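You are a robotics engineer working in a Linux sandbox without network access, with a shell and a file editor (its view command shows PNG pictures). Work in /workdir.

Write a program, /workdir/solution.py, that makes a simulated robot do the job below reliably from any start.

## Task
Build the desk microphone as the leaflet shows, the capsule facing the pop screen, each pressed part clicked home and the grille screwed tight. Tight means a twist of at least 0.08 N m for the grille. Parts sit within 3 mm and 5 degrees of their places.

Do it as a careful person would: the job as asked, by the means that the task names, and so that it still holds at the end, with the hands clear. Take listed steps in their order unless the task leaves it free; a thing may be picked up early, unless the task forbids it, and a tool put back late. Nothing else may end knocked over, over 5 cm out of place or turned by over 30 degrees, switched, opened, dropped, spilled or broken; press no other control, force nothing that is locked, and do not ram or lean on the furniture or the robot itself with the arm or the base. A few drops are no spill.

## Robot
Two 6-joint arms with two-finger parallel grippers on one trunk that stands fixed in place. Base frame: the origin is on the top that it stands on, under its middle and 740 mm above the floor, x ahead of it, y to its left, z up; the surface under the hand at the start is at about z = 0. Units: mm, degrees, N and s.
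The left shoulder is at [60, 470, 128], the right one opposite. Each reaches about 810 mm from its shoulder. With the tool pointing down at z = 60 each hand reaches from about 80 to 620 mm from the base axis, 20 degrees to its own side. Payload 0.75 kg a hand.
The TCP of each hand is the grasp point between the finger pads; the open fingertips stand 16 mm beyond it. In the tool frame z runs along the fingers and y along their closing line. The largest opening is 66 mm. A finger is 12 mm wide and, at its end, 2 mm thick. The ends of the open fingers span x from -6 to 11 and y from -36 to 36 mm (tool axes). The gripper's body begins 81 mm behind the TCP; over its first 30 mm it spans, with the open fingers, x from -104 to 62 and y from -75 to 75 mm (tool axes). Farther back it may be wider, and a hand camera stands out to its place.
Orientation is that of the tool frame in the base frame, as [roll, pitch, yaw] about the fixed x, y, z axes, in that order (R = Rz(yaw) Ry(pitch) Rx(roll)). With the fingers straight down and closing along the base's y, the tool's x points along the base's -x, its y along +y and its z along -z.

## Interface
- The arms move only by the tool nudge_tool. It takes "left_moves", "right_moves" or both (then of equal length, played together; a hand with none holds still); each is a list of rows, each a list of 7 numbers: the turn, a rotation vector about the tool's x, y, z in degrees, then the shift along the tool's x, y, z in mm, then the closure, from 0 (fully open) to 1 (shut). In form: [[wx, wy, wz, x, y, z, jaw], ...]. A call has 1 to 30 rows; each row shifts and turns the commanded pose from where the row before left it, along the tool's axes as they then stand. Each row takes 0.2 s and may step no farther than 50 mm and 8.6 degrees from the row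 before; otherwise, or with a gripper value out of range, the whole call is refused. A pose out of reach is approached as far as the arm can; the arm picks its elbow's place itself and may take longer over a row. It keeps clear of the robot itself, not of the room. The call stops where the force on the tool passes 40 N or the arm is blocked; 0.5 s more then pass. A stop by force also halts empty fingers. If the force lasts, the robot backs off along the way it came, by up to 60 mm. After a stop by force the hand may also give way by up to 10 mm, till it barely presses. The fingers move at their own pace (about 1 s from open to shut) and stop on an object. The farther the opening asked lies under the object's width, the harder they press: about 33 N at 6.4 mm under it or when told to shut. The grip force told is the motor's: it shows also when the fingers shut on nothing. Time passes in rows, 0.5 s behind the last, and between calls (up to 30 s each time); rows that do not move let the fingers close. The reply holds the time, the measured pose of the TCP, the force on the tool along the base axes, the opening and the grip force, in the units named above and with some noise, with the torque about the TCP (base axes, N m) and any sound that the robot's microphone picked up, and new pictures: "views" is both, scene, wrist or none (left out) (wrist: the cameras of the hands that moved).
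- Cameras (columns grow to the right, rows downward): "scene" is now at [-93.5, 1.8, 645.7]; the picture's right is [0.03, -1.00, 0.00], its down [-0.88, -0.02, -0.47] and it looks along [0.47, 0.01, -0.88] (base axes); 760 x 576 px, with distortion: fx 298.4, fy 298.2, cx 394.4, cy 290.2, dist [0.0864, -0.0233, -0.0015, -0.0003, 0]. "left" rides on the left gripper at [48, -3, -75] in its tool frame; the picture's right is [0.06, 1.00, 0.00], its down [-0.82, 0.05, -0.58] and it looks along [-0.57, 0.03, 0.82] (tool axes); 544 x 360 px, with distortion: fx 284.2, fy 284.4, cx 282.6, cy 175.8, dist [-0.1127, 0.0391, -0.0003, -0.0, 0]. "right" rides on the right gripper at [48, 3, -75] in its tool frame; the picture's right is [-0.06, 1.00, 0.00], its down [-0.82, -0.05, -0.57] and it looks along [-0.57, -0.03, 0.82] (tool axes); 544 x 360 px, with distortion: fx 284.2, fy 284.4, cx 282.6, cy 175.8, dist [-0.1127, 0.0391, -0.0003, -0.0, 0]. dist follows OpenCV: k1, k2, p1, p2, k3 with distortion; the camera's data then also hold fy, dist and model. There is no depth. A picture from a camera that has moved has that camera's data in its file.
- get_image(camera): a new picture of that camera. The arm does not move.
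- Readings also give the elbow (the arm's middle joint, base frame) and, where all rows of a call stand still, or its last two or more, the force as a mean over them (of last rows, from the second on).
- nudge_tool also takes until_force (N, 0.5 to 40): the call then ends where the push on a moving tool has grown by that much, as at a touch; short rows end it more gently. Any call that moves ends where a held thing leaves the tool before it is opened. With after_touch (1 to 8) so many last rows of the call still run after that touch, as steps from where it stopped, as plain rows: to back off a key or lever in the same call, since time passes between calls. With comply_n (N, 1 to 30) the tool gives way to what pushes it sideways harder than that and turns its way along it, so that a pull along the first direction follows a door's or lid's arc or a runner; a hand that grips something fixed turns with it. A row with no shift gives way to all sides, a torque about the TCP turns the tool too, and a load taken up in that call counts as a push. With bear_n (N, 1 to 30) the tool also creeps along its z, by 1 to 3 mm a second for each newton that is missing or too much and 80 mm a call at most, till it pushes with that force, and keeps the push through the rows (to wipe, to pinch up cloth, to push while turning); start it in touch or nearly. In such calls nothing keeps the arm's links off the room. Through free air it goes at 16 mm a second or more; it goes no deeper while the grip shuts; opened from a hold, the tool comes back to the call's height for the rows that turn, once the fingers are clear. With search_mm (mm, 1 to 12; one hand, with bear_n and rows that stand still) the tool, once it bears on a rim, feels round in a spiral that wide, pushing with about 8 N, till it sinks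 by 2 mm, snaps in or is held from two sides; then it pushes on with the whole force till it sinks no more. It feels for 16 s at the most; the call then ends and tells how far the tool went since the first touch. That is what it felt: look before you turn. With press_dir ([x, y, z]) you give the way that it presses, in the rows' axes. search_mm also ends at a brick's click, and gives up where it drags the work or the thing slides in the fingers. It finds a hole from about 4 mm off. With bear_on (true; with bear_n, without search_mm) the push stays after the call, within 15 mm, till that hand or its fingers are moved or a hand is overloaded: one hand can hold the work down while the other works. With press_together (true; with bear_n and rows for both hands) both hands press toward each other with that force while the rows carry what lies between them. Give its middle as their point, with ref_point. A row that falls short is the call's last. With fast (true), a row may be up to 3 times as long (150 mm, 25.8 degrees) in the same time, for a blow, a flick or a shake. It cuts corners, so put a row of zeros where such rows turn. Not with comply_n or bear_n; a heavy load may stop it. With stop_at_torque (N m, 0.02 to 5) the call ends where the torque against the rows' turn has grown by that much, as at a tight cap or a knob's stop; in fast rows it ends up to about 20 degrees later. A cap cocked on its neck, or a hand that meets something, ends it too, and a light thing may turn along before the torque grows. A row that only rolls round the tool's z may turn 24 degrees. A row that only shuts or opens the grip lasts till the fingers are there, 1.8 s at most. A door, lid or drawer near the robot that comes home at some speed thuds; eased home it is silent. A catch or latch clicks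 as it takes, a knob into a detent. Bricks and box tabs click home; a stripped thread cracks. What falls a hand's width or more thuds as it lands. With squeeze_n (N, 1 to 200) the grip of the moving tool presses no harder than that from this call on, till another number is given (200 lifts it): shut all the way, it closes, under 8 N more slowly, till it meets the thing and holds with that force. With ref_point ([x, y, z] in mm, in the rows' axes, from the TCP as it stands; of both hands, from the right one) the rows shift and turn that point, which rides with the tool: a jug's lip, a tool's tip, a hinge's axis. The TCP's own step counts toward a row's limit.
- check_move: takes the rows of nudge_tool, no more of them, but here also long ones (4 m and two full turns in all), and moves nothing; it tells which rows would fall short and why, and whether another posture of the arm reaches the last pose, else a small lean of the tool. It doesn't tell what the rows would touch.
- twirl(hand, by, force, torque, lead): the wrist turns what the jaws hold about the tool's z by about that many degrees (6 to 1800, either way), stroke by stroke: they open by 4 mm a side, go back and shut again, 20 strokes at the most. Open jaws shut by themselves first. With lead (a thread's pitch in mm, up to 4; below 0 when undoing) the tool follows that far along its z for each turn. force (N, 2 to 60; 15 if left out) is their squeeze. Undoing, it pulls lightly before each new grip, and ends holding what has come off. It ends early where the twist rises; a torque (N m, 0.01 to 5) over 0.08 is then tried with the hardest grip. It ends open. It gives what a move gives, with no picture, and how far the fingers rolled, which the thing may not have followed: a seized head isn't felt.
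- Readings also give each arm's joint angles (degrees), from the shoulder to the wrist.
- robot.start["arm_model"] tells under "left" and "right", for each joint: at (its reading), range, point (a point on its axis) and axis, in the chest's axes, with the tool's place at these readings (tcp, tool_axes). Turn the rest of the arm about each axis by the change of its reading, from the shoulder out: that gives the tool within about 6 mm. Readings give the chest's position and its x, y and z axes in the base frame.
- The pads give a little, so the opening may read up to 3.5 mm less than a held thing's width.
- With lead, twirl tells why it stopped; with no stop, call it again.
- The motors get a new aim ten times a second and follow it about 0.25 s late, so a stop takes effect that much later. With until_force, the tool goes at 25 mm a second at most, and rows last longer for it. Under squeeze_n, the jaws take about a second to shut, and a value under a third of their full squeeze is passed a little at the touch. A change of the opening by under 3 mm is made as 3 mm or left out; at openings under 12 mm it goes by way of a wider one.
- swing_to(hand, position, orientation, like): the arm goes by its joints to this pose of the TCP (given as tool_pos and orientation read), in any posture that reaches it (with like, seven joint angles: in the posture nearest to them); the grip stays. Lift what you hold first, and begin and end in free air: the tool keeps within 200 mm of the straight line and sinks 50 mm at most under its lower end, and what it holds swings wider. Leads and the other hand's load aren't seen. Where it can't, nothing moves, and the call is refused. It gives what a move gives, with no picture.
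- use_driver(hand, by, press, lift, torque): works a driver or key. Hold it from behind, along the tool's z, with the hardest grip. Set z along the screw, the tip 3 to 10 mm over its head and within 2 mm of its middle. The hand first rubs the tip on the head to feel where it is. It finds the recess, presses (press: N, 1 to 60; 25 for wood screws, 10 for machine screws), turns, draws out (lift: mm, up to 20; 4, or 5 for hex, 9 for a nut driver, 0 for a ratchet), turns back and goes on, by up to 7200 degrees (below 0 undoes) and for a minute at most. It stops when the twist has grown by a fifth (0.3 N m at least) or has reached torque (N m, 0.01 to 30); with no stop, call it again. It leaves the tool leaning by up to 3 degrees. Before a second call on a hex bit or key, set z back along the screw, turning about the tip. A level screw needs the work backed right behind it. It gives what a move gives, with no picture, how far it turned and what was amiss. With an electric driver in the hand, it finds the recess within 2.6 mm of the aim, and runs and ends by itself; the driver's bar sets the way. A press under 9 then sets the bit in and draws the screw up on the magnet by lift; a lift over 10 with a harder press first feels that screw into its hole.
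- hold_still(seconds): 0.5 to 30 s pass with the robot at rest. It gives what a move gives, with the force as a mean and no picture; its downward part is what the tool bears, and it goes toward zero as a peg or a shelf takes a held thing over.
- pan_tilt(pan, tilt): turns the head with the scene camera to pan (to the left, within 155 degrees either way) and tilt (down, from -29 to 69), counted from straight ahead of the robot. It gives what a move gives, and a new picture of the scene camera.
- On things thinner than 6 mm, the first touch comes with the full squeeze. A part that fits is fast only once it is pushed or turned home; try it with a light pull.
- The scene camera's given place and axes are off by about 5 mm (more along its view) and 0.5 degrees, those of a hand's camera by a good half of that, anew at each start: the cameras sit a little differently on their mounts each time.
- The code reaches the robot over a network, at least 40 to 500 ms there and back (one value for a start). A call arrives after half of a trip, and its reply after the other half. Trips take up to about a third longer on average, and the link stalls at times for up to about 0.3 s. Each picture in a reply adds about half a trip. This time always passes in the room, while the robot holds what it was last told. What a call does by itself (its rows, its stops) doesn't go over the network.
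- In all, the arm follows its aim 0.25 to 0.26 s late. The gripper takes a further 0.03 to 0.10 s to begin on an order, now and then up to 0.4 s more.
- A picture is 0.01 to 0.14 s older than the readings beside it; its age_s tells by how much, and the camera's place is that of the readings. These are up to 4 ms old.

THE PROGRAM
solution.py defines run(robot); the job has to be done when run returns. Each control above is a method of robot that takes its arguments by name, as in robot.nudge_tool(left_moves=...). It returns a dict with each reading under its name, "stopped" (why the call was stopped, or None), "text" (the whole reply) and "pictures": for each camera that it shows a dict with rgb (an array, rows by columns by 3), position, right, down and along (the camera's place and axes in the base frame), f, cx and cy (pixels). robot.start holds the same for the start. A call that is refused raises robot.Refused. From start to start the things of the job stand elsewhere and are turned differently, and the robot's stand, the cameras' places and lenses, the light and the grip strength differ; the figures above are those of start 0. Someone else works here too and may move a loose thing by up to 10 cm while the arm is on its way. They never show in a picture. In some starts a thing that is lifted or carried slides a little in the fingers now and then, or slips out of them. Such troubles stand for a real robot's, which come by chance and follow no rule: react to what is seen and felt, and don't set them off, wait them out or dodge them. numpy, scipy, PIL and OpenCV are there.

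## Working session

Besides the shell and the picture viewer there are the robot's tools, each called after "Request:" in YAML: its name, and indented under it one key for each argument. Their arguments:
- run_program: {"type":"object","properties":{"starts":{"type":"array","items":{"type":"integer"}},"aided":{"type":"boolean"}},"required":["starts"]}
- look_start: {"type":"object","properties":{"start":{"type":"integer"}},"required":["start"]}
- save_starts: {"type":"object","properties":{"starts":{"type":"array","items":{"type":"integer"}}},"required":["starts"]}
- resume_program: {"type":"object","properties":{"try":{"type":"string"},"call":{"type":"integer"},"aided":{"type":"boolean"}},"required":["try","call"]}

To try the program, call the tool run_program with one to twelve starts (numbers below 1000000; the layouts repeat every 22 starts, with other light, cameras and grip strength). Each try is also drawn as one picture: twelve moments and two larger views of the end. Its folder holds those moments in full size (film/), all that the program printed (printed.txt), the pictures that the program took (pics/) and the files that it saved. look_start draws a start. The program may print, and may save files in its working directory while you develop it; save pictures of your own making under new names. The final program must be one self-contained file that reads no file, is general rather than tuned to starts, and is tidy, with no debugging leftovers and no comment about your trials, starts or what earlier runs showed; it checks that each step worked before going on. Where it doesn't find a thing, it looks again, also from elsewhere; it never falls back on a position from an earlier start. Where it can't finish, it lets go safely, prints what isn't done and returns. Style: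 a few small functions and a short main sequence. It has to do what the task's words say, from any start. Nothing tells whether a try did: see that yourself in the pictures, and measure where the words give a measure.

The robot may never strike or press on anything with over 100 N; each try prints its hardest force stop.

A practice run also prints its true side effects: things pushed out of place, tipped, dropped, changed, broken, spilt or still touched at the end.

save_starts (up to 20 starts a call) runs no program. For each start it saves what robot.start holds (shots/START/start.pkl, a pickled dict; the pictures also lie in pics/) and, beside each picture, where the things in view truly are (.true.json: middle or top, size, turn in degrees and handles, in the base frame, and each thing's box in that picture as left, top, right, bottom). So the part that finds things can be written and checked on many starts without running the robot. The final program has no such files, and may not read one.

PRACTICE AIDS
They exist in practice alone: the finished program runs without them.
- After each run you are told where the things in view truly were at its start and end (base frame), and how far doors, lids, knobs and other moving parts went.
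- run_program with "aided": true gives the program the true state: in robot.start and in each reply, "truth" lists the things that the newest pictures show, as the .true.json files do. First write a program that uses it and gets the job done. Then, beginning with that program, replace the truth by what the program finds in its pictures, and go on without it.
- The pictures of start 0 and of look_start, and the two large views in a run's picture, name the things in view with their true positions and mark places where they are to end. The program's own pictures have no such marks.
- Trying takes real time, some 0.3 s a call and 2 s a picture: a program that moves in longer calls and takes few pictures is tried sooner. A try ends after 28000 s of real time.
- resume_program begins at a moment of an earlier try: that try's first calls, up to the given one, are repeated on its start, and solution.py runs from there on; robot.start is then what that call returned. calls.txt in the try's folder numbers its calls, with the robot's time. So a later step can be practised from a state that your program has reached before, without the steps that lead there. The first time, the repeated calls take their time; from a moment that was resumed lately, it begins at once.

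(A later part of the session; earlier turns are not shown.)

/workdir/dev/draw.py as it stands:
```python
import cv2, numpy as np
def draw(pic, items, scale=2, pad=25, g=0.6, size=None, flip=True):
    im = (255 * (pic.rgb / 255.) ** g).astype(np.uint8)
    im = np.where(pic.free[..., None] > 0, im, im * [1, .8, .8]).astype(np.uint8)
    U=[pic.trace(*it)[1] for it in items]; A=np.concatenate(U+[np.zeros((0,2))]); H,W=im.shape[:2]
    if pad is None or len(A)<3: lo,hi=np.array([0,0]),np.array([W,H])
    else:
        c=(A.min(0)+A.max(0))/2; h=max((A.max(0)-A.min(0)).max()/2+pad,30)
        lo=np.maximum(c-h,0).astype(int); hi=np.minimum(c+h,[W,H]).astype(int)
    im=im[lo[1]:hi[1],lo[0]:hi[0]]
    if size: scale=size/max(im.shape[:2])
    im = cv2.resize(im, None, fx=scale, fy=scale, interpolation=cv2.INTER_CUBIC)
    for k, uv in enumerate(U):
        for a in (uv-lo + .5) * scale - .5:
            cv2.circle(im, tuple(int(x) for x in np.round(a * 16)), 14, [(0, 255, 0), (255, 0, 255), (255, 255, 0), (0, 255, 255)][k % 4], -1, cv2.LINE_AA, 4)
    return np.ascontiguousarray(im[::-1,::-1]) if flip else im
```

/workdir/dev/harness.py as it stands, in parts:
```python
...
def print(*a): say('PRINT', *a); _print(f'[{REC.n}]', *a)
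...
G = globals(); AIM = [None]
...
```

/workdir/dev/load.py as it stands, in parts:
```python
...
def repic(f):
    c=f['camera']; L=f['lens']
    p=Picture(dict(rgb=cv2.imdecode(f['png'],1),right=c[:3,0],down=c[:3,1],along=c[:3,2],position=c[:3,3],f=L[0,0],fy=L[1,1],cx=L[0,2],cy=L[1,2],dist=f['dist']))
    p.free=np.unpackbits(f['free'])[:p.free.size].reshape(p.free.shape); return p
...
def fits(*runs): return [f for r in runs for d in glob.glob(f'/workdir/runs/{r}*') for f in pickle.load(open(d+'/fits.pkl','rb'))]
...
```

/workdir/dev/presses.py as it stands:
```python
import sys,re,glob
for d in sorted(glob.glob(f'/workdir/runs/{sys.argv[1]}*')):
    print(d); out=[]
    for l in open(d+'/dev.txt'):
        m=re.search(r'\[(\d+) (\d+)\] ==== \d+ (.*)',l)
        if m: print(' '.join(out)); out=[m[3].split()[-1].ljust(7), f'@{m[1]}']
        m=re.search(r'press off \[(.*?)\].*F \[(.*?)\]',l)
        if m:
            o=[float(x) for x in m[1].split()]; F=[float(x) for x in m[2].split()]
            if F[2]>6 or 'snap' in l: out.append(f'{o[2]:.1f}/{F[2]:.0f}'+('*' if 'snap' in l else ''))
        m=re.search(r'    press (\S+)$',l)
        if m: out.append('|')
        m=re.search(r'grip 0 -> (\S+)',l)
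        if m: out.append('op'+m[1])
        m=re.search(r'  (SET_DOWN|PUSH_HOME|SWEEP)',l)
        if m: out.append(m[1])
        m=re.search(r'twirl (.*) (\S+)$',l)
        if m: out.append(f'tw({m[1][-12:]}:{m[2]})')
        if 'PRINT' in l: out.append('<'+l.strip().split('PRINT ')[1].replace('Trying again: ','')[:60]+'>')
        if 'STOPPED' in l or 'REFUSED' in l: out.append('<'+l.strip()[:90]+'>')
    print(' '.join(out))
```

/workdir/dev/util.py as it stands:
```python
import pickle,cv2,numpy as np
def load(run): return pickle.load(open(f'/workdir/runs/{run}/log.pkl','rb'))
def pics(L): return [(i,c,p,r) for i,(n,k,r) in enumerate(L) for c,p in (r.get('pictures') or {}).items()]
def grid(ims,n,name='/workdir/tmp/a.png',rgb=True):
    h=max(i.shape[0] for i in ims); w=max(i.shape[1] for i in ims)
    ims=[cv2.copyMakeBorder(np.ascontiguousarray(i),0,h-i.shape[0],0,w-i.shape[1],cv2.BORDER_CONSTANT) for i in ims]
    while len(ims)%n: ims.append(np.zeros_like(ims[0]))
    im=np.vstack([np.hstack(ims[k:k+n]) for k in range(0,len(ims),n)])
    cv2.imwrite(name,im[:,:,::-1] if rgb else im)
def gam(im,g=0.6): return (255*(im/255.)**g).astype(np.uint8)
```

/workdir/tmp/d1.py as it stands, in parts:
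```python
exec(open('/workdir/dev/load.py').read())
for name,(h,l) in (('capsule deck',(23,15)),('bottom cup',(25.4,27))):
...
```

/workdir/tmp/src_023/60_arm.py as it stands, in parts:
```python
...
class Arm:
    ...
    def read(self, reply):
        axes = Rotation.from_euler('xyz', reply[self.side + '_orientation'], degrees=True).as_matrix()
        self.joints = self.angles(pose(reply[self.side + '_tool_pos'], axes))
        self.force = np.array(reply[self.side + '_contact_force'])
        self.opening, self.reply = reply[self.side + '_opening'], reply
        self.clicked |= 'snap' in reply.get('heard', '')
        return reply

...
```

```bash
cd /workdir; python3 dev/brief.py 023_start35 3 50; grep -n "search bottom" runs/023_start35/dev.txt | head -20; echo; tail -30 runs/023_start24/dev.txt | cut -c1-220
```

```text
[180 275] ==== 3 bottom cup
[180 275] LOCATE bottom cup
[183 282] INSPECT bottom cup
fit63 look cup 0.38 -0.0 0.0 0.2 -0.3 0.4 -0.4
[189 288] plan 1.8 right w43 tip None tilt 15 15 [ -2. -16. 152. -6. 60. -3.] [75. 42. 55. -7. 99. -7.] to [207. -2. 86.]
[189 288] PICK bottom cup
fit64 look cup 0.04 0.0 0.0 0.0 0.4 -0.2 -0.0
[194 301] PRINT Trying again: the bottom cup is not where it was.
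[194 301] LOCATE bottom cup
[197 306] doubt bottom cup 0.00 miss 670!!
[197 306] INSPECT bottom cup
fit65 look cup 0.37 -0.0 0.0 -0.0 -0.2 0.4 -0.1
[203 314] plan 1.7 right w43 tip None tilt 15 15 [ -2. -16. 152. -6. 60. -3.] [73. 42. 55. -4. 98. 7.] to [208. -2. 86.]
[203 314] PICK bottom cup
fit66 look cup 0.05 0.0 -0.0 -0.1 -0.8 0.2 0.0
[208 328] PRINT Trying again: the bottom cup is not where it was.
[208 328] LOCATE bottom cup
[211 332] doubt bottom cup 0.00 miss 671!!
[211 332] INSPECT bottom cup
fit67 look cup 0.37 0.0 -0.0 -0.3 0.1 -0.1 0.1
[217 342] plan 1.4 right w43 tip None tilt 15 15 [ -2. -15. 151. -7. 60. -6.] [72. 41. 57. -0. 96. 20.] to [209. -3. 86.]
[217 342] PICK bottom cup
fit68 look cup 0.05 -0.0 0.0 -0.1 -2.0 -0.8 -0.1
[222 356] PRINT Trying again: the bottom cup is not where it was.
[222 356] LOCATE bottom cup
[225 361] doubt bottom cup 0.00 miss 674!!
[225 361] INSPECT bottom cup
fit69 look cup 0.36 0.0 -0.0 0.0 0.1 -0.3 -0.1
[231 370] plan 1.7 right w43 tip None tilt 15 15 [ -4. -15. 152. -5. 60. -1.] [73. 42. 55. -4. 98. 7.] to [208. -2. 86.]
[231 370] PICK bottom cup
fit70 look cup 0.05 0.0 -0.0 0.1 -0.3 0.9 -0.1
[236 384] PRINT Trying again: the bottom cup is not where it was.
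[236 384] LOCATE bottom cup
[239 388] doubt bottom cup 0.00 miss 672!!
[239 388] INSPECT bottom cup
fit71 look cup 0.32 -0.0 0.0 0.2 -0.8 -0.1 -0.5
[246 398] plan 3.6 right w43 tip None tilt 15 15 [-10. -16. 152. -4. 60. 2.] [72. 41. 57. -0. 96. 20.] to [209. -3. 86.]
[246 398] PICK bottom cup
fit72 look cup 0.04 -0.0 0.0 -0.1 0.2 -0.4 -0.1
[251 412] PRINT Trying again: the bottom cup is not where it was.
[251 412] LOCATE bottom cup
[254 417] INSPECT bottom cup
fit73 look cup 0.27 -0.0 0.0 -0.3 0.1 0.7 0.0
[264 427] plan 0.6 right w43 tip None tilt 0 0 [ 28. 12. 117. -6. 52. 31.] [74. 29. 77. -6. 75. 83.] to [208. -7. 86.]
[264 427] PICK bottom cup
fit74 look cup 0.16 -0.0 0.1 0.8 3.7 -0.4 0.0
[267 437] PRINT Trying again: the bottom cup is not where it was.
[267 437] LOCATE bottom cup
[270 442] INSPECT bottom cup
fit75 look cup 0.26 -0.0 0.0 0.9 -0.1 -0.0 -0.0
14:[3 8]     search bottom cup 0.41 at [132. 191.  -0.] lean 0 miss 9
18:[3 8]     search bottom cup 0.41 at [132. 191.  -0.] lean 0 miss 9
41:[40 71]     search bottom cup 0.42 at [143. 195.  -0.] lean 0 miss 5
45:[40 71]     search bottom cup 0.42 at [143. 195.  -0.] lean 0 miss 5
205:[187 288]     search bottom cup 0.33 at [ 190. -482.   -0.] lean 0 miss 674!!
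214:[197 306]     search bottom cup 0.40 at [138. 191.  -0.] lean 0 miss 3
215:[197 306]     search bottom cup 0.40 at [138. 191.  -0.] lean 0 miss 3
218:[201 314]     search bottom cup 0.33 at [ 188. -480.   -0.] lean 0 miss 672!!
227:[211 332]     search bottom cup 0.40 at [138. 191.  -0.] lean 0 miss 3
228:[211 332]     search bottom cup 0.40 at [138. 191.  -0.] lean 0 miss 3
231:[215 342]     search bottom cup 0.34 at [ 190. -481.   -0.] lean 0 miss 673!!
240:[225 361]     search bottom cup 0.41 at [138. 191.  -0.] lean 0 miss 3
241:[225 361]     search bottom cup 0.41 at [138. 191.  -0.] lean 0 miss 3
244:[229 370]     search bottom cup 0.33 at [ 191. -481.   -0.] lean 0 miss 673!!
253:[239 388]     search bottom cup 0.41 at [138. 191.  -0.] lean 0 miss 3
254:[239 388]     search bottom cup 0.41 at [138. 191.  -0.] lean 0 miss 3
257:[243 398]     search bottom cup 0.32 at [ 188. -494.   -0.] lean 0 miss 685!!
267:[258 421]     search bottom cup 0.00
268:[262 427]     search bottom cup 0.26 at [ 367. -322.   -0.] lean 0 miss 559!!
278:[274 446]     search bottom cup 0.24 at [ 377. -331.    0.] lean 0 miss 572!!

[576 1020]       settle off [1.04 0.64 5.72] rot [ 0.3 -0.3  0.6] F [0.2 2.  1.3] op 5.9
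[577 1022]       settle off [ 0.55 -0.27  0.37] rot [ 0.1 -0.1  0.1] F [-0.3  0.3  1. ] op 5.9
[578 1024]       settle off [-0.78 -0.1  -1.13] rot [-0.2 -0.1 -0.1] F [-0.4  1.5  1.3] op 5.9
[579 1026]       settle off [ 0.21 -0.39 -0.28] rot [-0.1  0.2 -0.1] F [-0.4 -1.8  0.8] op 5.9
[579 1026]     press 16.7
[580 1027]       press off [ 0.21  0.49 15.7 ] rot [ 0.1 -0.1  0.1] F [-1.   1.1  1.4] op 5.9
[581 1028]       press off [ 0.47  0.15 13.93] rot [-0.1  0.  -0. ] F [-0.2 -1.1  0.8] op 5.9
[582 1029]       press off [ 0.54  1.01 12.31] rot [ 0.1 -0.1  0.1] F [0.1 1.1 0.9] op 5.9
[583 1030]       press off [ 0.46  0.06 10.24] rot [-0.   0.   0.1] F [-0.7  1.2  1. ] op 5.9
[584 1030]       press off [0.2  0.53 8.63] rot [ 0.  -0.1 -0. ] F [-1.5  0.7  1.2] op 5.9
[585 1032]       press off [0.24 0.37 5.94] rot [ 0.  -0.1 -0. ] F [0.1 1.3 1.2] op 5.9
[586 1032]       press off [0.36 0.48 4.24] rot [ 0.  -0.1 -0. ] F [-0.3  0.6  1.7] op 5.9
[587 1033]       press off [0.3  0.71 3.14] rot [-0.1 -0.1 -0. ] F [-0.6 -0.9  1.1] op 5.9
[588 1034]       press off [0.12 0.52 2.34] rot [-0.1 -0.1 -0. ] F [-0.7  1.4  0.4] op 5.9
[589 1035]       press off [0.02 0.73 1.74] rot [-0.1 -0.1 -0. ] F [-1.   0.9  0.9] op 5.9
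[590 1036]       press off [0.52 0.5  0.35] rot [ 0.3  0.4 -0. ] F [-2.9  5.9 14. ] op 5.9
[591 1037]       press off [0.56 0.47 0.35] rot [0.3 0.4 0. ] F [-1.7  5.5 14.3] op 5.9
[592 1037]    SOUND snap
[592 1037]       press off [-0.27 -0.01 -0.81] rot [0.  0.1 0.1] F [-1.9 -5.6 13.3] op 5.9 heard: snap
[597 1042]   fit217 check_hold pop screen q=0.45 d [ 0.02 -0.13  0.04  0.09  0.05 -0.01] prior [0.4 0.6 0.3 0.8 0.5 0.5] 0.3s
[597 1042]   fit218 check_hold pop screen q=0.45 d [-0.02  0.56 -0.1  -1.5  -0.67 -0.34] prior [2.9 4.4 1.6 5.  3.2 3. ] 0.4s
[597 1042]   fit219 check_hold pop screen q=0.51 d [ 1.31 -1.68  0.05  1.27  0.99 -3.61] prior [10.9 17.4  4.7 18.4 11.4  8. ] 0.4s
[597 1042]   fit220 look foot q=0.68 d [ 0.04  0.01 -0.06  0.04 -0.12  0.12] prior [0.2 0.2 0.4 0.6 0.5 0.6] 0.2s
[599 1045]     grip 21.9 -> 21.9 0.2
[601 1049]     grip 66 -> 65.5 0.1
[602 1050]   fit221 look foot q=0.66 d [ 0.03 -0.03 -0.12  0.3  -0.18  0.  ] prior [0.2 0.2 0.3 0.5 0.5 0.6] 0.2s
[602 1050]   fit222 look pop screen q=0.47 d [-0.18  0.03  0.27 -0.36 -0.05  0.1 ] prior [2.  2.  1.5 3.7 3.7 1.6] 0.5s
[602 1050]    seated True home True [-0.61 -0.23  0.36 -0.16  0.06 -0.65]
[602 1050]   JOINED pop screen {'centre': [197.0, 10.0, 122.0], 'size': [14.0, 93.0, 206.0], 'yaw': 116.0}
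[602 1050] PRINT The hands are not clear: the right arm finds no clear way.
```

```bash
cd /workdir; python3 dev/presses.py 023_start28 | cut -c1-700; python3 dev/brief.py 023_start28 9 50
```

```text
/workdir/runs/023_start28

knob    @47 op22.0 | 1.0/10 0.9/16 0.2/19*
tube    @86 op20.8 | 0.0/12 0.0/13 -0.1/17
damper  @145 op35.8 | -1.1/8 -1.4/14 -1.4/18
cup     @195 op42.4 | 1.8/9 1.7/11 1.6/14 1.6/16 0.6/20*
board   @247 op10.9 | 4.3/12 4.2/15 4.3/13 4.3/17 | 4.2/13 4.1/15 4.2/18 4.1/18 | 4.0/15 4.0/17 3.7/20 3.4/23 3.3/27 3.0/30 2.5/32 2.1/32 1.7/34 SWEEP <the circuit board is nowhere to be seen.> op24.9 | 4.8/7 -0.5/11 -0.7/16 -1.3/20*
band    @438 op51.4 | 17.2/6 16.1/7 0.4/12 0.4/10 0.3/16
sleeve  @491 op49.0 |
deck    @534 op48.5 | 1.3/8 1.2/13 1.2/17 1.1/18 0.1/20*
capsule @584 op30.2 | 2.0/10 2.0/14 1.8/18 1.8/22 0.7/24*
grille  @634 <the grille is not where it was.> <[660 1024]    STOPPED stopped in row 11 (left hand): the force on the tool passed its limi> <the left arm was stopped: stopped in row 11 (left hand): the> <[668 1044]    STOPPED stopped in row 4 (left hand): the force on the tool passed its limit> <the left arm was stopped: stopped in row 4 (left hand): the > <[676 1061]    STOPPED stopped in row 5 (left hand): the force on the tool passed its limit> <the left arm was stopped: stopped in row 5 (left hand): the > <[684 1079]    STOPPED stopped in row 4 (left hand): the force on the tool passed its limit> <the left arm was stopped: stopped in row 4 (left hand): the > <[692 1097]    STOPPED stoppe
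[634 964] ==== 9 grille
[634 964] LOCATE grille
[637 969] INSPECT grille
fit212 look grille 0.25 -0.3 0.0 -0.0 0.0 0.0 -0.1
[643 973] plan 4.8 left w49 tip None tilt 38 65 [ 6. -7. 151. 35. 68. -97.] [108. 4. 116. -66. 83. -64.] to [118. 97. 185.]
[643 973] PICK grille
fit213 look grille 0.09 0.1 -0.0 -0.0 0.1 -0.1 0.1
[646 986] PRINT Trying again: the grille is not where it was.
[646 986] LOCATE grille
[649 991] doubt grille 0.21 miss 25!!
[649 991] INSPECT grille
fit214 look grille 0.37 0.1 0.0 0.0 -0.1 -0.4 -0.2
[655 1002] plan 4.4 left w49 tip None tilt 29 65 [141. 46. 60. 26. 91. -92.] [108. 4. 116. -66. 83. -64.] to [118. 97. 185.]
[655 1002] PICK grille
[660 1024] STOPPED stopped in row 11 (left hand): the force on the tool passed its limit at 65 N (the readings are from after the stop); the commanded pose is now the measured one
[660 1024] stops so far: 1, the hardest at 65 N stopped in row 11 (left hand): the force on the tool passed its limit at 65 N (the readings are from after the stop); the commanded pose is now the meas
[660 1024] PRINT Trying again: the left arm was stopped: stopped in row 11 (left hand): the force on the tool passed its limit at 65 N (the readings are from after the stop); the commanded pose is now
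[660 1024] LOCATE grille
[663 1034] stops so far: 1, the hardest at 65 N
[664 1035] INSPECT grille
[668 1044] STOPPED stopped in row 4 (left hand): the force on the tool passed its limit at 61 N (the readings are from after the stop); the commanded pose is now the measured one
[668 1044] stops so far: 2, the hardest at 65 N stopped in row 4 (left hand): the force on the tool passed its limit at 61 N (the readings are from after the stop); the commanded pose is now the measu
[668 1044] PRINT Trying again: the left arm was stopped: stopped in row 4 (left hand): the force on the tool passed its limit at 61 N (the readings are from after the stop); the commanded pose is now 
[668 1044] LOCATE grille
[671 1051] stops so far: 2, the hardest at 65 N
[672 1052] INSPECT grille
[676 1061] STOPPED stopped in row 5 (left hand): the force on the tool passed its limit at 55 N (the readings are from after the stop); the commanded pose is now the measured one
[676 1061] stops so far: 3, the hardest at 65 N stopped in row 5 (left hand): the force on the tool passed its limit at 55 N (the readings are from after the stop); the commanded pose is now the measu
[676 1061] PRINT Trying again: the left arm was stopped: stopped in row 5 (left hand): the force on the tool passed its limit at 55 N (the readings are from after the stop); the commanded pose is now 
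[676 1061] LOCATE grille
[679 1069] stops so far: 3, the hardest at 65 N
[680 1070] INSPECT grille
[684 1079] STOPPED stopped in row 4 (left hand): the force on the tool passed its limit at 40 N (the readings are from after the stop); the commanded pose is now the measured one
[684 1079] stops so far: 4, the hardest at 65 N stopped in row 4 (left hand): the force on the tool passed its limit at 40 N (the readings are from after the stop); the commanded pose is now the measu
[684 1079] PRINT Trying again: the left arm was stopped: stopped in row 4 (left hand): the force on the tool passed its limit at 40 N (the readings are from after the stop); the commanded pose is now 
[684 1079] LOCATE grille
[687 1086] stops so far: 4, the hardest at 65 N
[688 1088] INSPECT grille
[692 1097] STOPPED stopped in row 4 (left hand): the force on the tool passed its limit at 40 N (the readings are from after the stop); the commanded pose is now the measured one
[692 1097] stops so far: 5, the hardest at 65 N stopped in row 4 (left hand): the force on the tool passed its limit at 40 N (the readings are from after the stop); the commanded pose is now the measu
[692 1097] PRINT Trying again: the left arm was stopped: stopped in row 4 (left hand): the force on the tool passed its limit at 40 N (the readings are from after the stop); the commanded pose is now 
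[692 1097] LOCATE grille
[695 1104] stops so far: 5, the hardest at 65 N
[696 1105] INSPECT grille
[700 1114] STOPPED stopped in row 4 (left hand): the force on the tool passed its limit at 40 N (the readings are from after the stop); the commanded pose is now the measured one
[700 1114] stops so far: 6, the hardest at 65 N stopped in row 4 (left hand): the force on the tool passed its limit at 40 N (the readings are from after the stop); the commanded pose is now the measu
[700 1114] PRINT Trying again: the left arm was stopped: stopped in row 4 (left hand): the force on the tool passed its limit at 40 N (the readings are from after the stop); the commanded pose is now 
[700 1114] LOCATE grille
[703 1122] stops so far: 6, the hardest at 65 N
[704 1123] INSPECT grille
```

```bash
cd /workdir; cat > tmp/v1.py <<'E'
exec(open('/workdir/dev/load.py').read())
F=fits('023_start35'); G=fits('023_start28')
ims=[repic(F[k]).rgb for k in (63,64,73)]+[repic(G[k]).rgb for k in (212,213,214)]
grid([gam(i) for i in ims],3)
for k in (63,73): print(F[k]['camera'])
E
python3 tmp/v1.py; sed -n 195,206p runs/023_start35/dev.txt | cut -c1-200
```

```text
[[  0.98  -0.1   -0.17 174.22]
 [ -0.2   -0.56  -0.8  308.96]
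 [ -0.02   0.82  -0.57 172.18]
 [  0.     0.     0.     1.  ]]
[[  -0.66    0.67    0.34  164.7 ]
 [   0.75    0.6     0.29 -506.53]
 [  -0.01    0.44   -0.9   208.96]
 [   0.      0.      0.      1.  ]]
[179 274]     grip 66 -> 66.0 0.1
[180 275]   fit61 look foot q=0.63 d [0.02 0.08 0.01 0.2  0.09 0.1 ] prior [0.2 0.2 0.2 0.5 0.5 0.5] 0.1s
[180 275]   fit62 look rubber damper q=0.82 d [ 0.1   0.09 -0.   -0.08 -0.23 -0.53] prior [2.  2.  1.5 1.7 1.8 1.6] 0.2s
[180 275]    seated True home False [ 0.17  0.41  0.13 -0.1   0.16  0.05]
[180 275]   JOINED rubber damper {'centre': [202.0, -10.0, 53.0], 'size': [38.0, 38.0, 12.0], 'yaw': 16.0}
[180 275] ==== 3 bottom cup
[180 275]  LOCATE bottom cup
[183 282]    head 0 69
[183 282]   survey foot:0.43/4 leaflet:0.50/24 rack:0.59/6 screen:0.68/6 sleeve:0.78/5 deck:0.71/4 band:0.72/3 board:0.33/3 capsule:0.63/6 grille:0.22/41!! cup:0.41/5
[183 282]  INSPECT bottom cup
[187 288]     search bottom cup 0.33 at [ 190. -482.   -0.] lean 0 miss 674!!
[187 288]   fit63 look bottom cup q=0.38 d [-0.03  0.02  0.21 -0.33  0.41 -0.39] prior [0.3 0.2 4.  3.4 4.5 2.3] 0.2s
```

View /workdir/tmp/a.png

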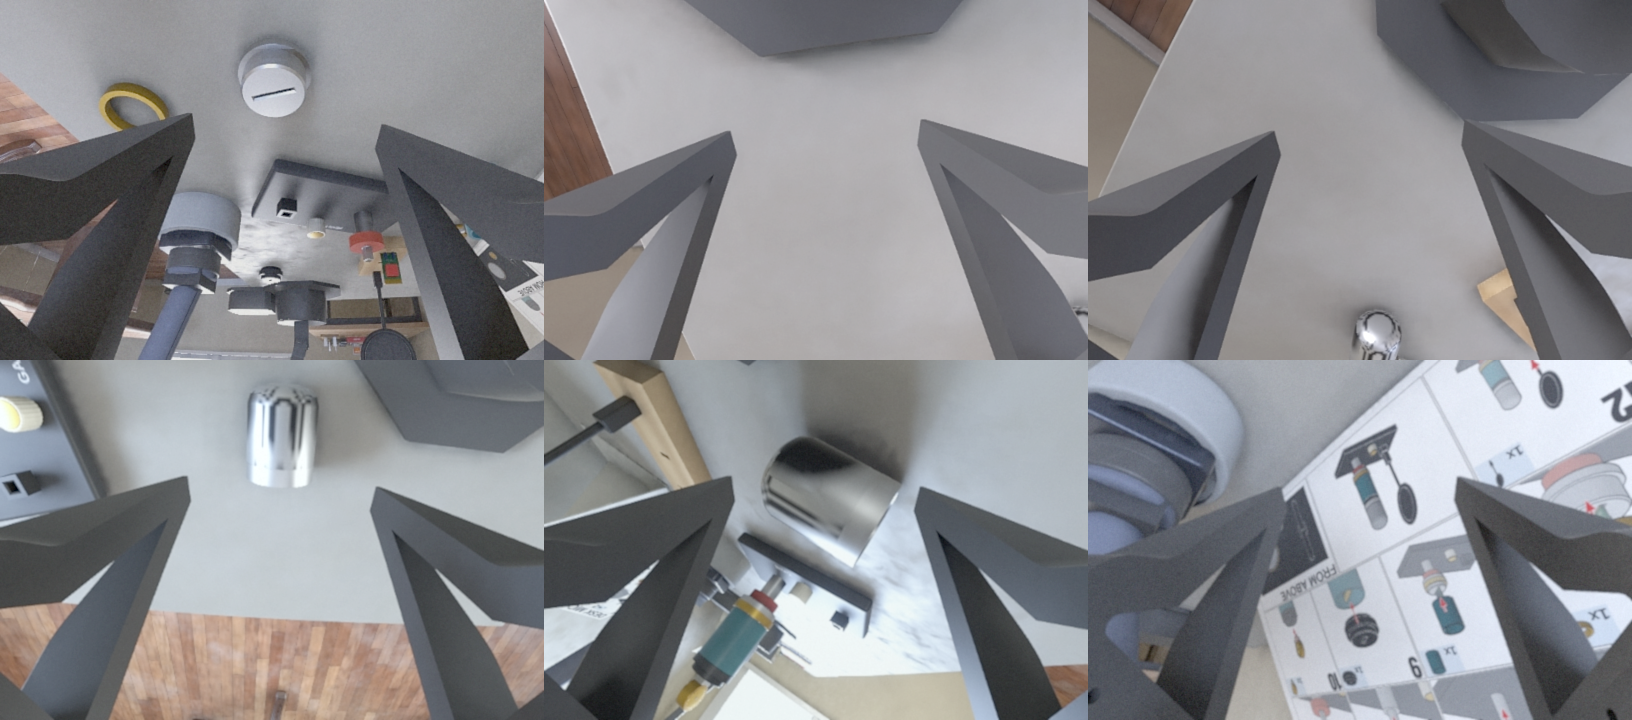

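```bash
cd /workdir; grep -n "search grille" runs/023_start28/dev.txt | cut -c1-150 | tail -22 | head -14; grep -h "look grille\|not where" runs/023_start27/dev.txt runs/023_start33/dev.txt| cut -c1-170; grep -h "look capsule " runs/023_start33/dev.txt | grep -v deck | cut -c1-170
```

```text
13:[3 9]     search grille 0.30 at [157. 300.  25.] lean 90 miss 6
20:[3 9]     search grille 0.30 at [157. 300.  25.] lean 90 miss 6
27:[3 9]     search grille 0.31 at [157. 300.  25.] lean 90 miss 6
66:[43 98]     search grille 0.32 at [162. 300.  25.] lean 90 miss 10
73:[43 98]     search grille 0.32 at [162. 300.  25.] lean 90 miss 10
79:[43 98]     search grille 0.32 at [162. 300.  25.] lean 90 miss 10
704:[641 973]     search grille 0.28 at [173. 319.  25.] lean 90 miss 26!!
713:[649 991]     search grille 0.37 at [-102.  -90.   25.] lean 90 miss 512!!
714:[649 991]     search grille 0.37 at [-102.  -90.   25.] lean 90 miss 512!!
715:[649 991]     search grille 0.37 at [-102.  -90.   25.] lean 90 miss 512!!
718:[653 1002]     search grille 0.41 at [-414.  256.   25.] lean 90 miss 553!!
[586 938]   fit201 look grille q=0.27 d [-0.48 -0.01  0.01  0.08  0.93 -0.09] prior [4.  0.2 0.2 0.6 3.8 3.1] 0.3s
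[591 952]   fit202 look grille q=0.17 d [ 0.05  0.02 -0.    0.1  -0.35  0.1 ] prior [0.9 0.2 0.2 0.5 0.9 0.7] 0.2s
[591 952] PRINT Trying again: the grille is not where it was.
[598 966]   fit203 look grille q=0.27 d [ 0.37 -0.01 -0.   -0.01  0.16  0.01] prior [4.  0.2 0.2 0.6 3.9 3.1] 0.3s
[603 979]   fit204 look grille q=0.12 d [ 0.1   0.02  0.01  0.05 -0.23 -0.01] prior [0.9 0.2 0.2 0.6 0.8 0.7] 0.2s
[603 979] PRINT Trying again: the grille is not where it was.
[610 993]   fit205 look grille q=0.35 d [-0.77 -0.01  0.   -0.07  0.11  0.26] prior [4.  0.2 0.2 0.7 3.9 3.1] 0.2s
[615 1004]   fit206 look grille q=0.30 d [-0.12  0.02 -0.01 -0.23  0.18 -0.  ] prior [1.2 0.2 0.2 0.7 0.8 0.7] 0.2s
[644 1050]   fit223 look grille q=0.52 d [-0.08  0.04 -0.   -0.03 -0.05  0.4 ] prior [2.  2.  1.5 1.8 1.8 1.6] 0.2s
[648 1057]   fit225 look grille q=0.35 d [ 0.01  0.39  0.01  0.37  0.1  -0.21] prior [0.7 1.3 1.5 0.8 0.6 0.8] 0.2s
[664 1182]   fit227 look grille q=0.44 d [-0.22  0.65  0.   -0.55  1.31 -1.35] prior [1.1 1.3 1.5 2.1 2.1 3.1] 0.2s
[671 1196]   fit229 look grille q=0.45 d [-0.11  0.17 -0.01 -0.36 -0.1   0.07] prior [0.8 0.8 1.5 0.7 0.6 1.1] 0.2s
[677 1217]   fit231 look grille q=0.49 d [-0.25  0.36  0.01 -0.21  0.03 -0.04] prior [1.2 1.2 1.5 2.1 2.1 3.1] 0.2s
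[684 1231]   fit233 look grille q=0.50 d [-0.08  0.09  0.01  0.17 -0.07  0.06] prior [0.8 0.7 1.5 0.6 0.6 1.1] 0.2s
[690 1251]   fit235 look grille q=0.56 d [ 0.02  0.07 -0.   -0.32  0.16  0.14] prior [1.2 1.1 1.5 2.1 2.1 3.1] 0.2s
[697 1266]   fit237 look grille q=0.52 d [ 0.    0.1   0.    0.1  -0.24 -0.02] prior [0.7 0.6 1.5 0.6 0.6 1.1] 0.2s
[703 1286]   fit239 look grille q=0.53 d [-0.11 -0.07  0.   -0.02 -0.08 -0.11] prior [1.2 1.1 1.5 2.1 2.1 3.1] 0.2s
[710 1300]   fit241 look grille q=0.51 d [-0.01  0.03  0.    0.07 -0.02  0.03] prior [0.7 0.7 1.5 0.6 0.6 1.1] 0.2s
[716 1321]   fit243 look grille q=0.51 d [-0.12  0.05  0.   -0.18 -0.38  0.22] prior [1.1 1.1 1.5 2.1 2.1 3.1] 0.2s
[723 1335]   fit245 look grille q=0.49 d [ 0.02  0.07  0.01  0.07  0.29 -0.08] prior [0.7 0.7 1.5 0.6 0.6 1.2] 0.2s
[729 1355]   fit247 look grille q=0.55 d [ 0.03 -0.05 -0.   -0.1   0.23 -0.01] prior [1.2 1.1 1.5 2.1 2.1 3.1] 0.2s
[736 1369]   fit249 look grille q=0.49 d [ 0.04  0.02  0.    0.16 -0.09 -0.04] prior [0.7 0.6 1.5 0.6 0.6 1.1] 0.2s
[742 1390]   fit251 look grille q=0.53 d [ 0.   -0.03  0.    0.06 -0.01 -0.23] prior [1.2 1.1 1.5 2.1 2.1 3.1] 0.2s
[709 1016] PRINT Trying again: the capsule is not where it was.
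[771 1125]   fit305 look grille q=0.38 d [ 0.16 -0.01  0.02 -0.16 -0.09  0.1 ] prior [4.  0.2 0.2 0.8 3.8 3.2] 0.2s
[776 1135]   fit306 look grille q=0.52 d [-0.03 -0.01  0.01 -0.12 -0.11 -0.18] prior [1.  0.2 0.2 0.8 0.8 0.7] 0.2s
[806 1183]   fit323 look grille q=0.57 d [-0.06 -0.72  0.    0.2   0.15  0.18] prior [2.  2.  1.5 1.8 1.8 1.6] 0.2s
[810 1190]   fit325 look grille q=0.49 d [ 0.16  0.28 -0.02  0.44  0.04 -0.09] prior [0.6 1.1 1.5 0.7 0.6 0.8] 0.2s
[826 1312]   fit327 look grille q=0.63 d [ 0.25  0.29 -0.    0.04 -0.2  -1.28] prior [1.1 1.2 1.5 2.1 2.1 3.1] 0.2s
[833 1324]   fit329 look grille q=0.65 d [ 0.06  0.07 -0.   -0.03 -0.02 -0.06] prior [0.6 0.6 1.5 0.6 0.6 0.9] 0.2s
[839 1344]   fit331 look grille q=0.62 d [ 0.07  0.06 -0.    0.05  0.19  0.28] prior [1.1 1.1 1.5 2.1 2.1 3.1] 0.2s
[846 1356]   fit333 look grille q=0.63 d [ 0.02  0.01  0.   -0.07 -0.06 -0.09] prior [0.6 0.6 1.5 0.6 0.5 0.9] 0.2s
[852 1376]   fit335 look grille q=0.62 d [-0.04  0.07 -0.   -0.02 -0.29 -0.15] prior [1.1 1.1 1.5 2.1 2.1 3.1] 0.2s
[859 1388]   fit337 look grille q=0.60 d [ 0.02  0.    0.01 -0.02  0.23 -0.05] prior [0.6 0.6 1.5 0.6 0.5 0.9] 0.2s
[865 1408]   fit339 look grille q=0.60 d [-0.01 -0.04  0.   -0.06 -0.01  0.01] prior [1.1 1.1 1.5 2.1 2.1 3.1] 0.2s
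[872 1420]   fit341 look grille q=0.61 d [ 0.06 -0.03 -0.01  0.12 -0.05  0.11] prior [0.6 0.6 1.5 0.6 0.5 1. ] 0.2s
[878 1440]   fit343 look grille q=0.61 d [ 0.01 -0.04  0.   -0.2   0.43  0.04] prior [1.1 1.1 1.5 2.1 2.1 3.1] 0.2s
[885 1453]   fit345 look grille q=0.60 d [-0.02  0.03 -0.01  0.07 -0.24 -0.07] prior [0.6 0.6 1.5 0.6 0.5 0.9] 0.2s
[891 1473]   fit347 look grille q=0.59 d [-0.    0.1  -0.   -0.02  0.03  0.09] prior [1.1 1.1 1.5 2.1 2.1 3.1] 0.2s
[898 1485]   fit349 look grille q=0.63 d [ 0.   -0.    0.    0.08  0.22  0.03] prior [0.6 0.6 1.5 0.6 0.5 1. ] 0.2s
[904 1505]   fit351 look grille q=0.62 d [-0.03  0.    0.   -0.24 -0.11 -0.13] prior [1.1 1.1 1.5 2.1 2.1 3.1] 0.2s
[911 1517]   fit353 look grille q=0.65 d [ 0.04  0.02 -0.    0.06 -0.04 -0.04] prior [0.6 0.6 1.5 0.6 0.5 0.9] 0.2s
[917 1537]   fit355 look grille q=0.63 d [-0.03 -0.04 -0.    0.05 -0.23  0.07] prior [1.1 1.1 1.5 2.1 2.1 3.1] 0.2s
[924 1549]   fit357 look grille q=0.61 d [ 0.   -0.03  0.01 -0.07  0.13  0.04] prior [0.6 0.6 1.5 0.6 0.5 0.9] 0.2s
[930 1570]   fit359 look grille q=0.63 d [-0.   -0.05  0.    0.02  0.04  0.02] prior [1.1 1.1 1.5 2.1 2.1 3.1] 0.2s
[702 1003]   fit284 look capsule q=0.51 d [0.05 0.   0.   0.   0.02 0.01] prior [4.  0.2 0.2 0.6 3.4 3.1] 0.2s
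[709 1016]   fit285 look capsule q=0.03 d [-0.  0. -0.  0. -0. -0.] prior [1.2 0.2 0.2 0.6 0.7 0.6] 0.2s
[716 1028]   fit286 look capsule q=0.57 d [ 0.74 -0.   -0.    0.02  0.06 -0.02] prior [4.  0.2 0.2 0.6 3.5 3.1] 0.2s
[721 1042]   fit287 look capsule q=0.57 d [ 0.04 -0.04  0.01 -0.22 -0.22 -0.24] prior [1.3 0.2 0.3 0.6 0.8 0.7] 0.3s
[764 1112]   fit304 look capsule q=0.70 d [ 0.21 -0.33 -0.17  0.29 -0.27  0.25] prior [2.  2.  1.5 1.8 1.9 1.6] 0.2s
```

```bash
cd /workdir; cat dev/util.py dev/draw.py; cat > tmp/v1.py <<'E'
exec(open('/workdir/dev/load.py').read())
ims=[cv2.imread(f'runs/023_start{r}/fits/{k}.jpg') for r,k in ((28,212),(28,213),(27,201),(27,202),(27,203),(27,204),(27,205),(27,206),(33,284),(33,285))]
grid([cv2.resize(i,None,fx=.8,fy=.8) for i in ims],5,rgb=False)
E
python3 tmp/v1.py
```

```text
import pickle,cv2,numpy as np
def load(run): return pickle.load(open(f'/workdir/runs/{run}/log.pkl','rb'))
def pics(L): return [(i,c,p,r) for i,(n,k,r) in enumerate(L) for c,p in (r.get('pictures') or {}).items()]
def grid(ims,n,name='/workdir/tmp/a.png',rgb=True):
    h=max(i.shape[0] for i in ims); w=max(i.shape[1] for i in ims)
    ims=[cv2.copyMakeBorder(np.ascontiguousarray(i),0,h-i.shape[0],0,w-i.shape[1],cv2.BORDER_CONSTANT) for i in ims]
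    while len(ims)%n: ims.append(np.zeros_like(ims[0]))
    im=np.vstack([np.hstack(ims[k:k+n]) for k in range(0,len(ims),n)])
    cv2.imwrite(name,im[:,:,::-1] if rgb else im)
def gam(im,g=0.6): return (255*(im/255.)**g).astype(np.uint8)
import cv2, numpy as np
def draw(pic, items, scale=2, pad=25, g=0.6, size=None, flip=True):
    im = (255 * (pic.rgb / 255.) ** g).astype(np.uint8)
    im = np.where(pic.free[..., None] > 0, im, im * [1, .8, .8]).astype(np.uint8)
    U=[pic.trace(*it)[1] for it in items]; A=np.concatenate(U+[np.zeros((0,2))]); H,W=im.shape[:2]
    if pad is None or len(A)<3: lo,hi=np.array([0,0]),np.array([W,H])
    else:
        c=(A.min(0)+A.max(0))/2; h=max((A.max(0)-A.min(0)).max()/2+pad,30)
        lo=np.maximum(c-h,0).astype(int); hi=np.minimum(c+h,[W,H]).astype(int)
    im=im[lo[1]:hi[1],lo[0]:hi[0]]
    if size: scale=size/max(im.shape[:2])
    im = cv2.resize(im, None, fx=scale, fy=scale, interpolation=cv2.INTER_CUBIC)
    for k, uv in enumerate(U):
        for a in (uv-lo + .5) * scale - .5:
            cv2.circle(im, tuple(int(x) for x in np.round(a * 16)), 14, [(0, 255, 0), (255, 0, 255), (255, 255, 0), (0, 255, 255)][k % 4], -1, cv2.LINE_AA, 4)
    return np.ascontiguousarray(im[::-1,::-1]) if flip else im
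```

View /workdir/tmp/a.png

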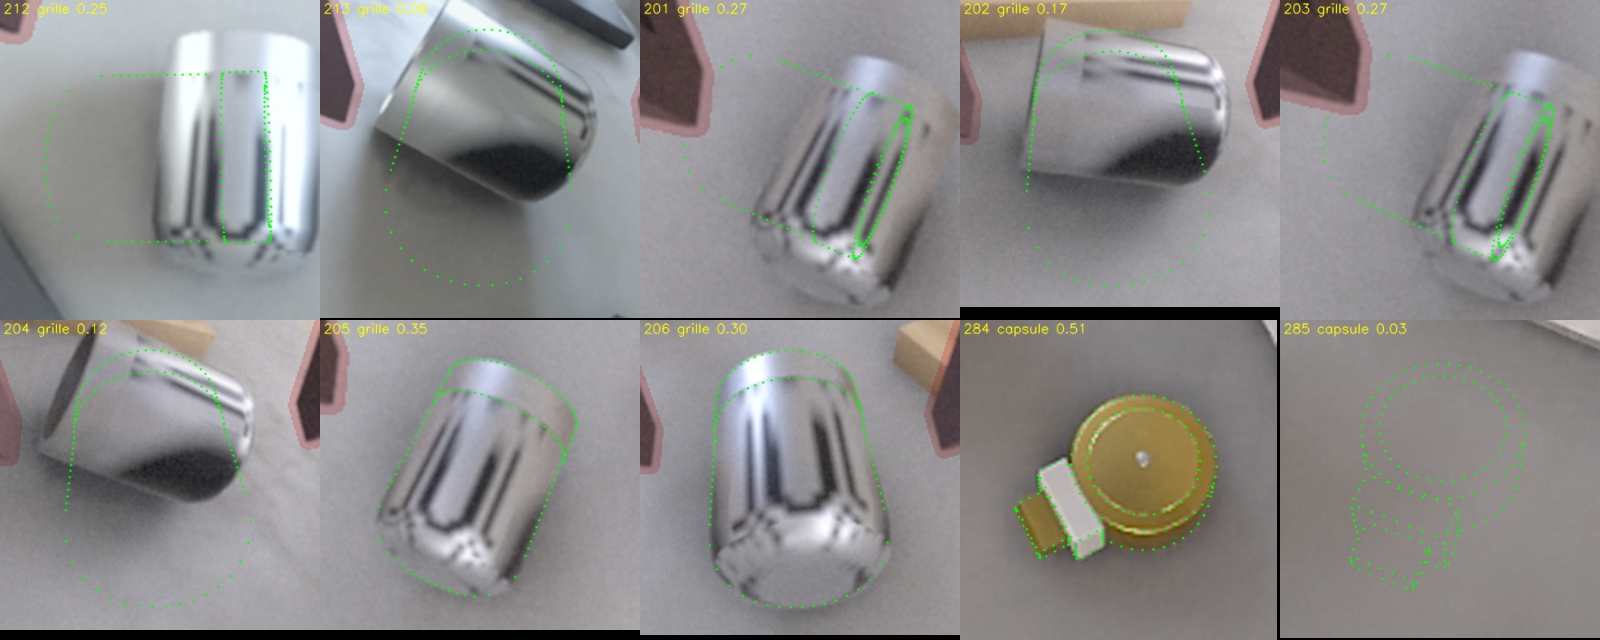

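```bash
cd /workdir; grep -n "survey\|search leaflet\|  head " runs/023_start28/dev.txt | cut -c1-220 | sed -n '1,22p'; ls runs/023_start28/heads; for d in runs/0*; do [ -f $d/fits.pkl ] && echo -n "$(basename $d):$(ls $d/ck*.pkl 2>/dev/null | wc -l) "; done
```

```text
1:[3 9]    head 0 69
3:[3 9]     search leaflet 0.09
16:[3 9]     search leaflet 0.10
23:[3 9]     search leaflet 0.10
30:[3 9]     search leaflet 0.10
31:[4 26]    head 0 45
32:[4 26]     search leaflet 0.11 at [ 240. -239.    0.] lean 0 miss ?
33:[4 26]     search leaflet 0.11 at [ 240. -239.    0.] lean 0 miss ?
34:[4 26]     search leaflet 0.11 at [ 240. -239.    0.] lean 0 miss ?
35:[4 26]     search leaflet 0.11 at [ 240. -239.    0.] lean 0 miss ?
36:[5 30]    head 50 65
37:[5 30]     search leaflet 0.08
38:[5 30]     search leaflet 0.08
39:[5 30]     search leaflet 0.08
40:[5 30]     search leaflet 0.08
41:[6 36]    head -50 65
42:[6 36]     search leaflet 0.22 at [-202.  -92.    0.] lean 0 miss ?
43:[6 36]     search leaflet 0.22 at [-202.  -92.    0.] lean 0 miss ?
44:[6 36]     search leaflet 0.22 at [-202.  -92.    0.] lean 0 miss ?
45:[6 36]     search leaflet 0.22 at [-202.  -92.    0.] lean 0 miss ?
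46:[7 45]    head 150 65
47:[7 45]     search leaflet 0.31 at [-251. -114.    0.] lean 0 miss ?
0003.jpg
0043.jpg
0048.jpg
0089.jpg
0148.jpg
0198.jpg
0250.jpg
0342.jpg
0387.jpg
0441.jpg
0494.jpg
0537.jpg
0587.jpg
0637.jpg
0649.jpg
0664.jpg
0672.jpg
0680.jpg
0688.jpg
0696.jpg
0704.jpg
0712.jpg
010_start5:0 010_start6:0 010_start8:0 011_start5:0 011_start6:0 011_start8:0 012_start5:0 013_start1:0 013_start9:0 014_start1:3 014_start9:2 015_start0:9 015_start1:4 015_start2:9 015_start9:9 016_start0:5 016_start12:10 016_start19:11 016_start2:11 016_start3:11 016_start9:11 017_start0:0 018_start0:0 019_start0:0 020_start0:0 021_start0:0 022_start0:11 022_start10:11 022_start4:5 022_start7:0 023_start23:10 023_start24:11 023_start25:11 023_start26:0 023_start27:10 023_start28:10 023_start29:0 023_start30:0 023_start31:0 023_start33:10 023_start34:8 023_start35:4 
```

```bash
cd /workdir; grep -n "survey" runs/023_start28/dev.txt | cut -c1-220 | sed -n '1,2p;14,17p'; python3 - <<'E'
import pickle,numpy as np
L=pickle.load(open('/workdir/dev/layouts.pkl','rb'))
for k in range(22):
    l=L[k]
    print(k, {n.split()[-1]:(t['centre'][:2],t.get('yaw')) for n,t in (l.items() if isinstance(l,dict) else ((t['name'],t) for t in l)) if n.split()[-1] in ('leaflet','rack','foot')})
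E
python3 - <<'E'
import cv2
a=cv2.imread('/workdir/runs/023_start28/heads/0649.jpg'); cv2.imwrite('/workdir/tmp/a.png',cv2.resize(a,None,fx=.8,fy=.8))
E
```

```text
48:[7 45]   survey foot:0.44/4 leaflet:0.31/? rack:0.39/2 screen:0.40/2 sleeve:0.32/5 deck:0.37/3 band:0.58/4 board:0.52/4 damper:0.55/6 capsule:0.55/4 knob:0.61/3 grille:0.31/6 cup:0.37/7 tube:0.37/7
100:[47 138]   survey foot:0.46/2 leaflet:0.31/82 rack:0.40/5 screen:0.41/4 sleeve:0.33/2 deck:0.37/4 band:0.59/3 board:0.50/2 damper:0.58/2 capsule:0.56/5 knob:0.63/3 grille:0.32/10 cup:0.37/3 tube:0.36/0
702:[637 969]   survey foot:0.39/4 leaflet:0.31/82 rack:0.45/3 screen:0.43/4 grille:0.32/10
716:[649 991]   survey foot:0.39/4 leaflet:0.31/82 rack:0.47/3 screen:0.43/4 grille:0.37/512!!
728:[664 1035]   survey foot:0.39/4 leaflet:0.31/82 rack:0.48/3 screen:0.43/4 grille:0.37/562!!
736:[672 1052]   survey foot:0.39/4 leaflet:0.31/82 rack:0.44/3 screen:0.42/4 grille:0.37/562!!
0 {'foot': ([213.0, 25.0], 124.0), 'rack': ([304.0, -206.0], -97.0), 'leaflet': ([483.0, -55.0], -83.0)}
1 {'foot': ([212.0, 55.0], 43.0), 'rack': ([299.0, -287.0], -114.0), 'leaflet': ([506.0, 81.0], -91.0)}
2 {'foot': ([223.0, -43.0], -64.0), 'leaflet': ([510.0, 9.0], -91.0), 'rack': ([219.0, -325.0], -59.0)}
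3 {'foot': ([175.0, -56.0], -96.0), 'leaflet': ([480.0, 25.0], -88.0), 'rack': ([226.0, -287.0], -107.0)}
4 {'foot': ([106.0, 122.0], -1.0), 'rack': ([197.0, -317.0], -104.0), 'leaflet': ([481.0, 64.0], -91.0)}
5 {'foot': ([136.0, -16.0], -90.0), 'leaflet': ([478.0, -40.0], -90.0), 'rack': ([270.0, -290.0], -89.0)}
6 {'foot': ([157.0, 103.0], -166.0), 'rack': ([-11.0, 242.0], 98.0)}
7 {'foot': ([154.0, -7.0], 77.0), 'leaflet': ([495.0, 11.0], -88.0), 'rack': ([259.0, -242.0], -91.0)}
8 {'foot': ([117.0, 129.0], 8.0), 'leaflet': ([454.0, 76.0], -87.0), 'rack': ([np.float64(97.42857142857143), np.float64(-167.42857142857144)], -103.0)}
9 {'foot': ([148.0, -9.0], -104.0), 'leaflet': ([473.0, 43.0], -91.0), 'rack': ([199.0, -320.0], -105.0)}
10 {'foot': ([203.0, 110.0], -93.0), 'leaflet': ([471.0, 93.0], -91.0), 'rack': ([150.0, -168.0], -83.0)}
11 {'foot': ([174.0, -52.0], -84.0), 'leaflet': ([481.0, -13.0], -88.0), 'rack': ([299.0, -299.0], -89.0)}
12 {'foot': ([175.0, 66.0], -171.0), 'leaflet': ([508.0, 155.0], -90.0), 'rack': ([209.0, -206.0], -83.0)}
13 {'foot': ([172.0, 7.0], -29.0), 'leaflet': ([493.0, -42.0], -88.0), 'rack': ([241.0, -203.0], -96.0)}
14 {'foot': ([181.0, 30.0], -5.0), 'leaflet': ([507.0, 28.0], -88.0), 'rack': ([247.0, -226.0], -107.0)}
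15 {'foot': ([212.0, 1.0], -95.0), 'rack': ([258.0, -265.0], -88.0)}
16 {'foot': ([186.0, -6.0], -86.0), 'rack': ([274.0, -250.0], -106.0)}
17 {'foot': ([219.0, 0.0], 88.0), 'rack': ([291.0, -199.0], -67.0), 'leaflet': ([482.0, -36.0], -92.0)}
18 {'foot': ([165.0, -23.0], -85.0), 'leaflet': ([488.0, 33.0], -87.0), 'rack': ([240.0, -235.0], -106.0)}
19 {'foot': ([246.0, -22.0], -5.0), 'leaflet': ([483.0, -53.0], -91.0), 'rack': ([125.0, -308.0], -56.0)}
20 {'foot': ([259.0, -45.0], 90.0), 'leaflet': ([474.0, 87.0], -95.0), 'rack': ([271.0, -245.0], -74.0)}
21 {'foot': ([119.0, -36.0], 86.0), 'leaflet': ([431.0, 81.0], -86.0), 'rack': ([164.0, -267.0], -124.0)}
```

View /workdir/tmp/a.png

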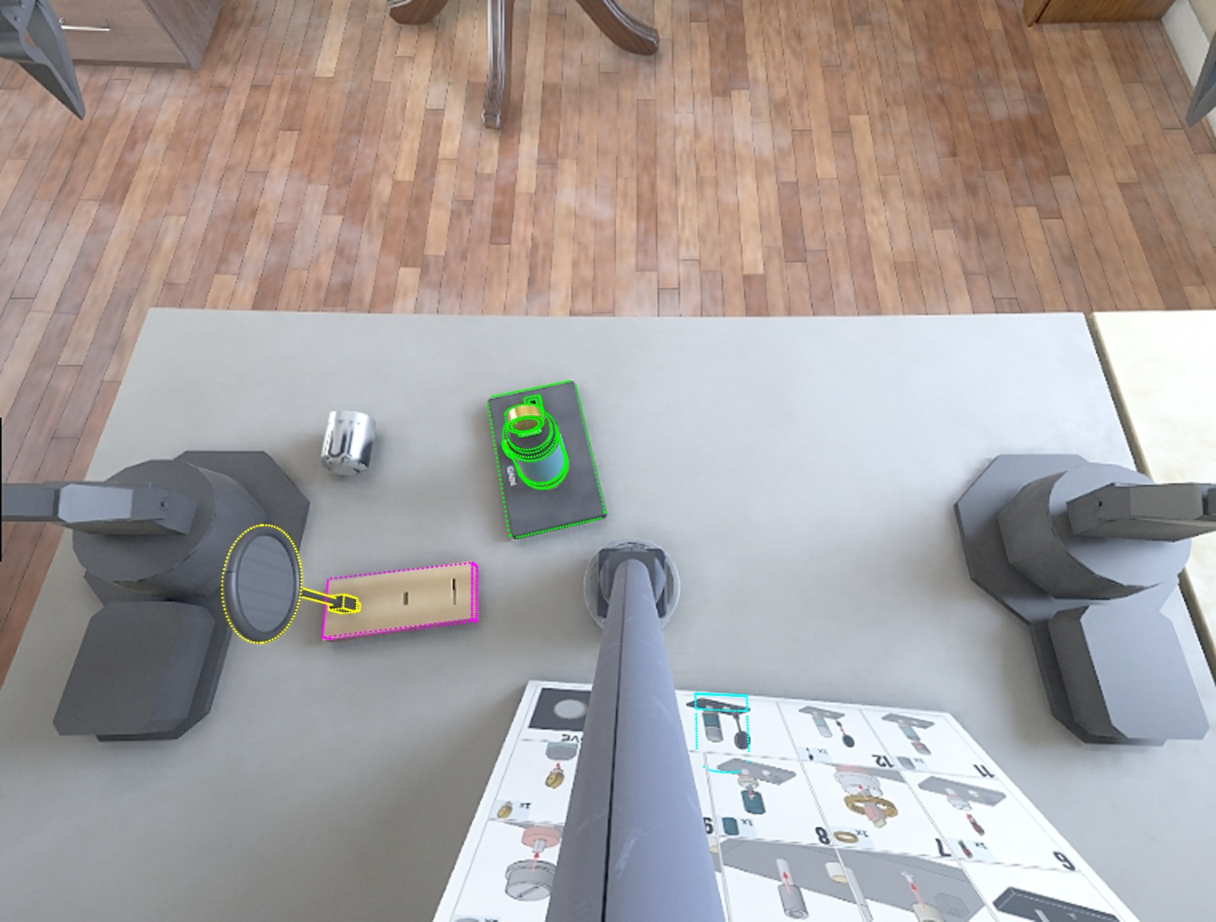

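```bash
cd /workdir; python3 - <<'E'
import pickle,glob,json,cv2,sys
sys.path.insert(0,'dev'); from util import *
L=pickle.load(open('runs/023_start28/calls.pkl','rb'))
for n,k,r in L:
    t=[t for t in r.get('truth') or [] if 'leaflet' in t['name']]
    if t: print(n,k if n=='pan_tilt' else '',t[0]); break
for s in (6,15,16,28,37,38):
    for f in glob.glob(f'shots/{s}/pics/*.true.json'):
        for t in json.load(open(f))['things']:
            if 'leaflet' in t['name']: print(s,f,t)
grid([cv2.imread(glob.glob(f'shots/{s}/pics/*scene.png')[0]) for s in (15,16)],2,rgb=False)
E
```

```text
nudge_tool  {'name': 'microphone leaflet', 'centre': [-199.0, -99.0, 133.0], 'size': [420.0, 193.0, 265.0], 'yaw': 87.0, 'tilt': 0, 'foot_top_z': [0.0, 265.0]}
```

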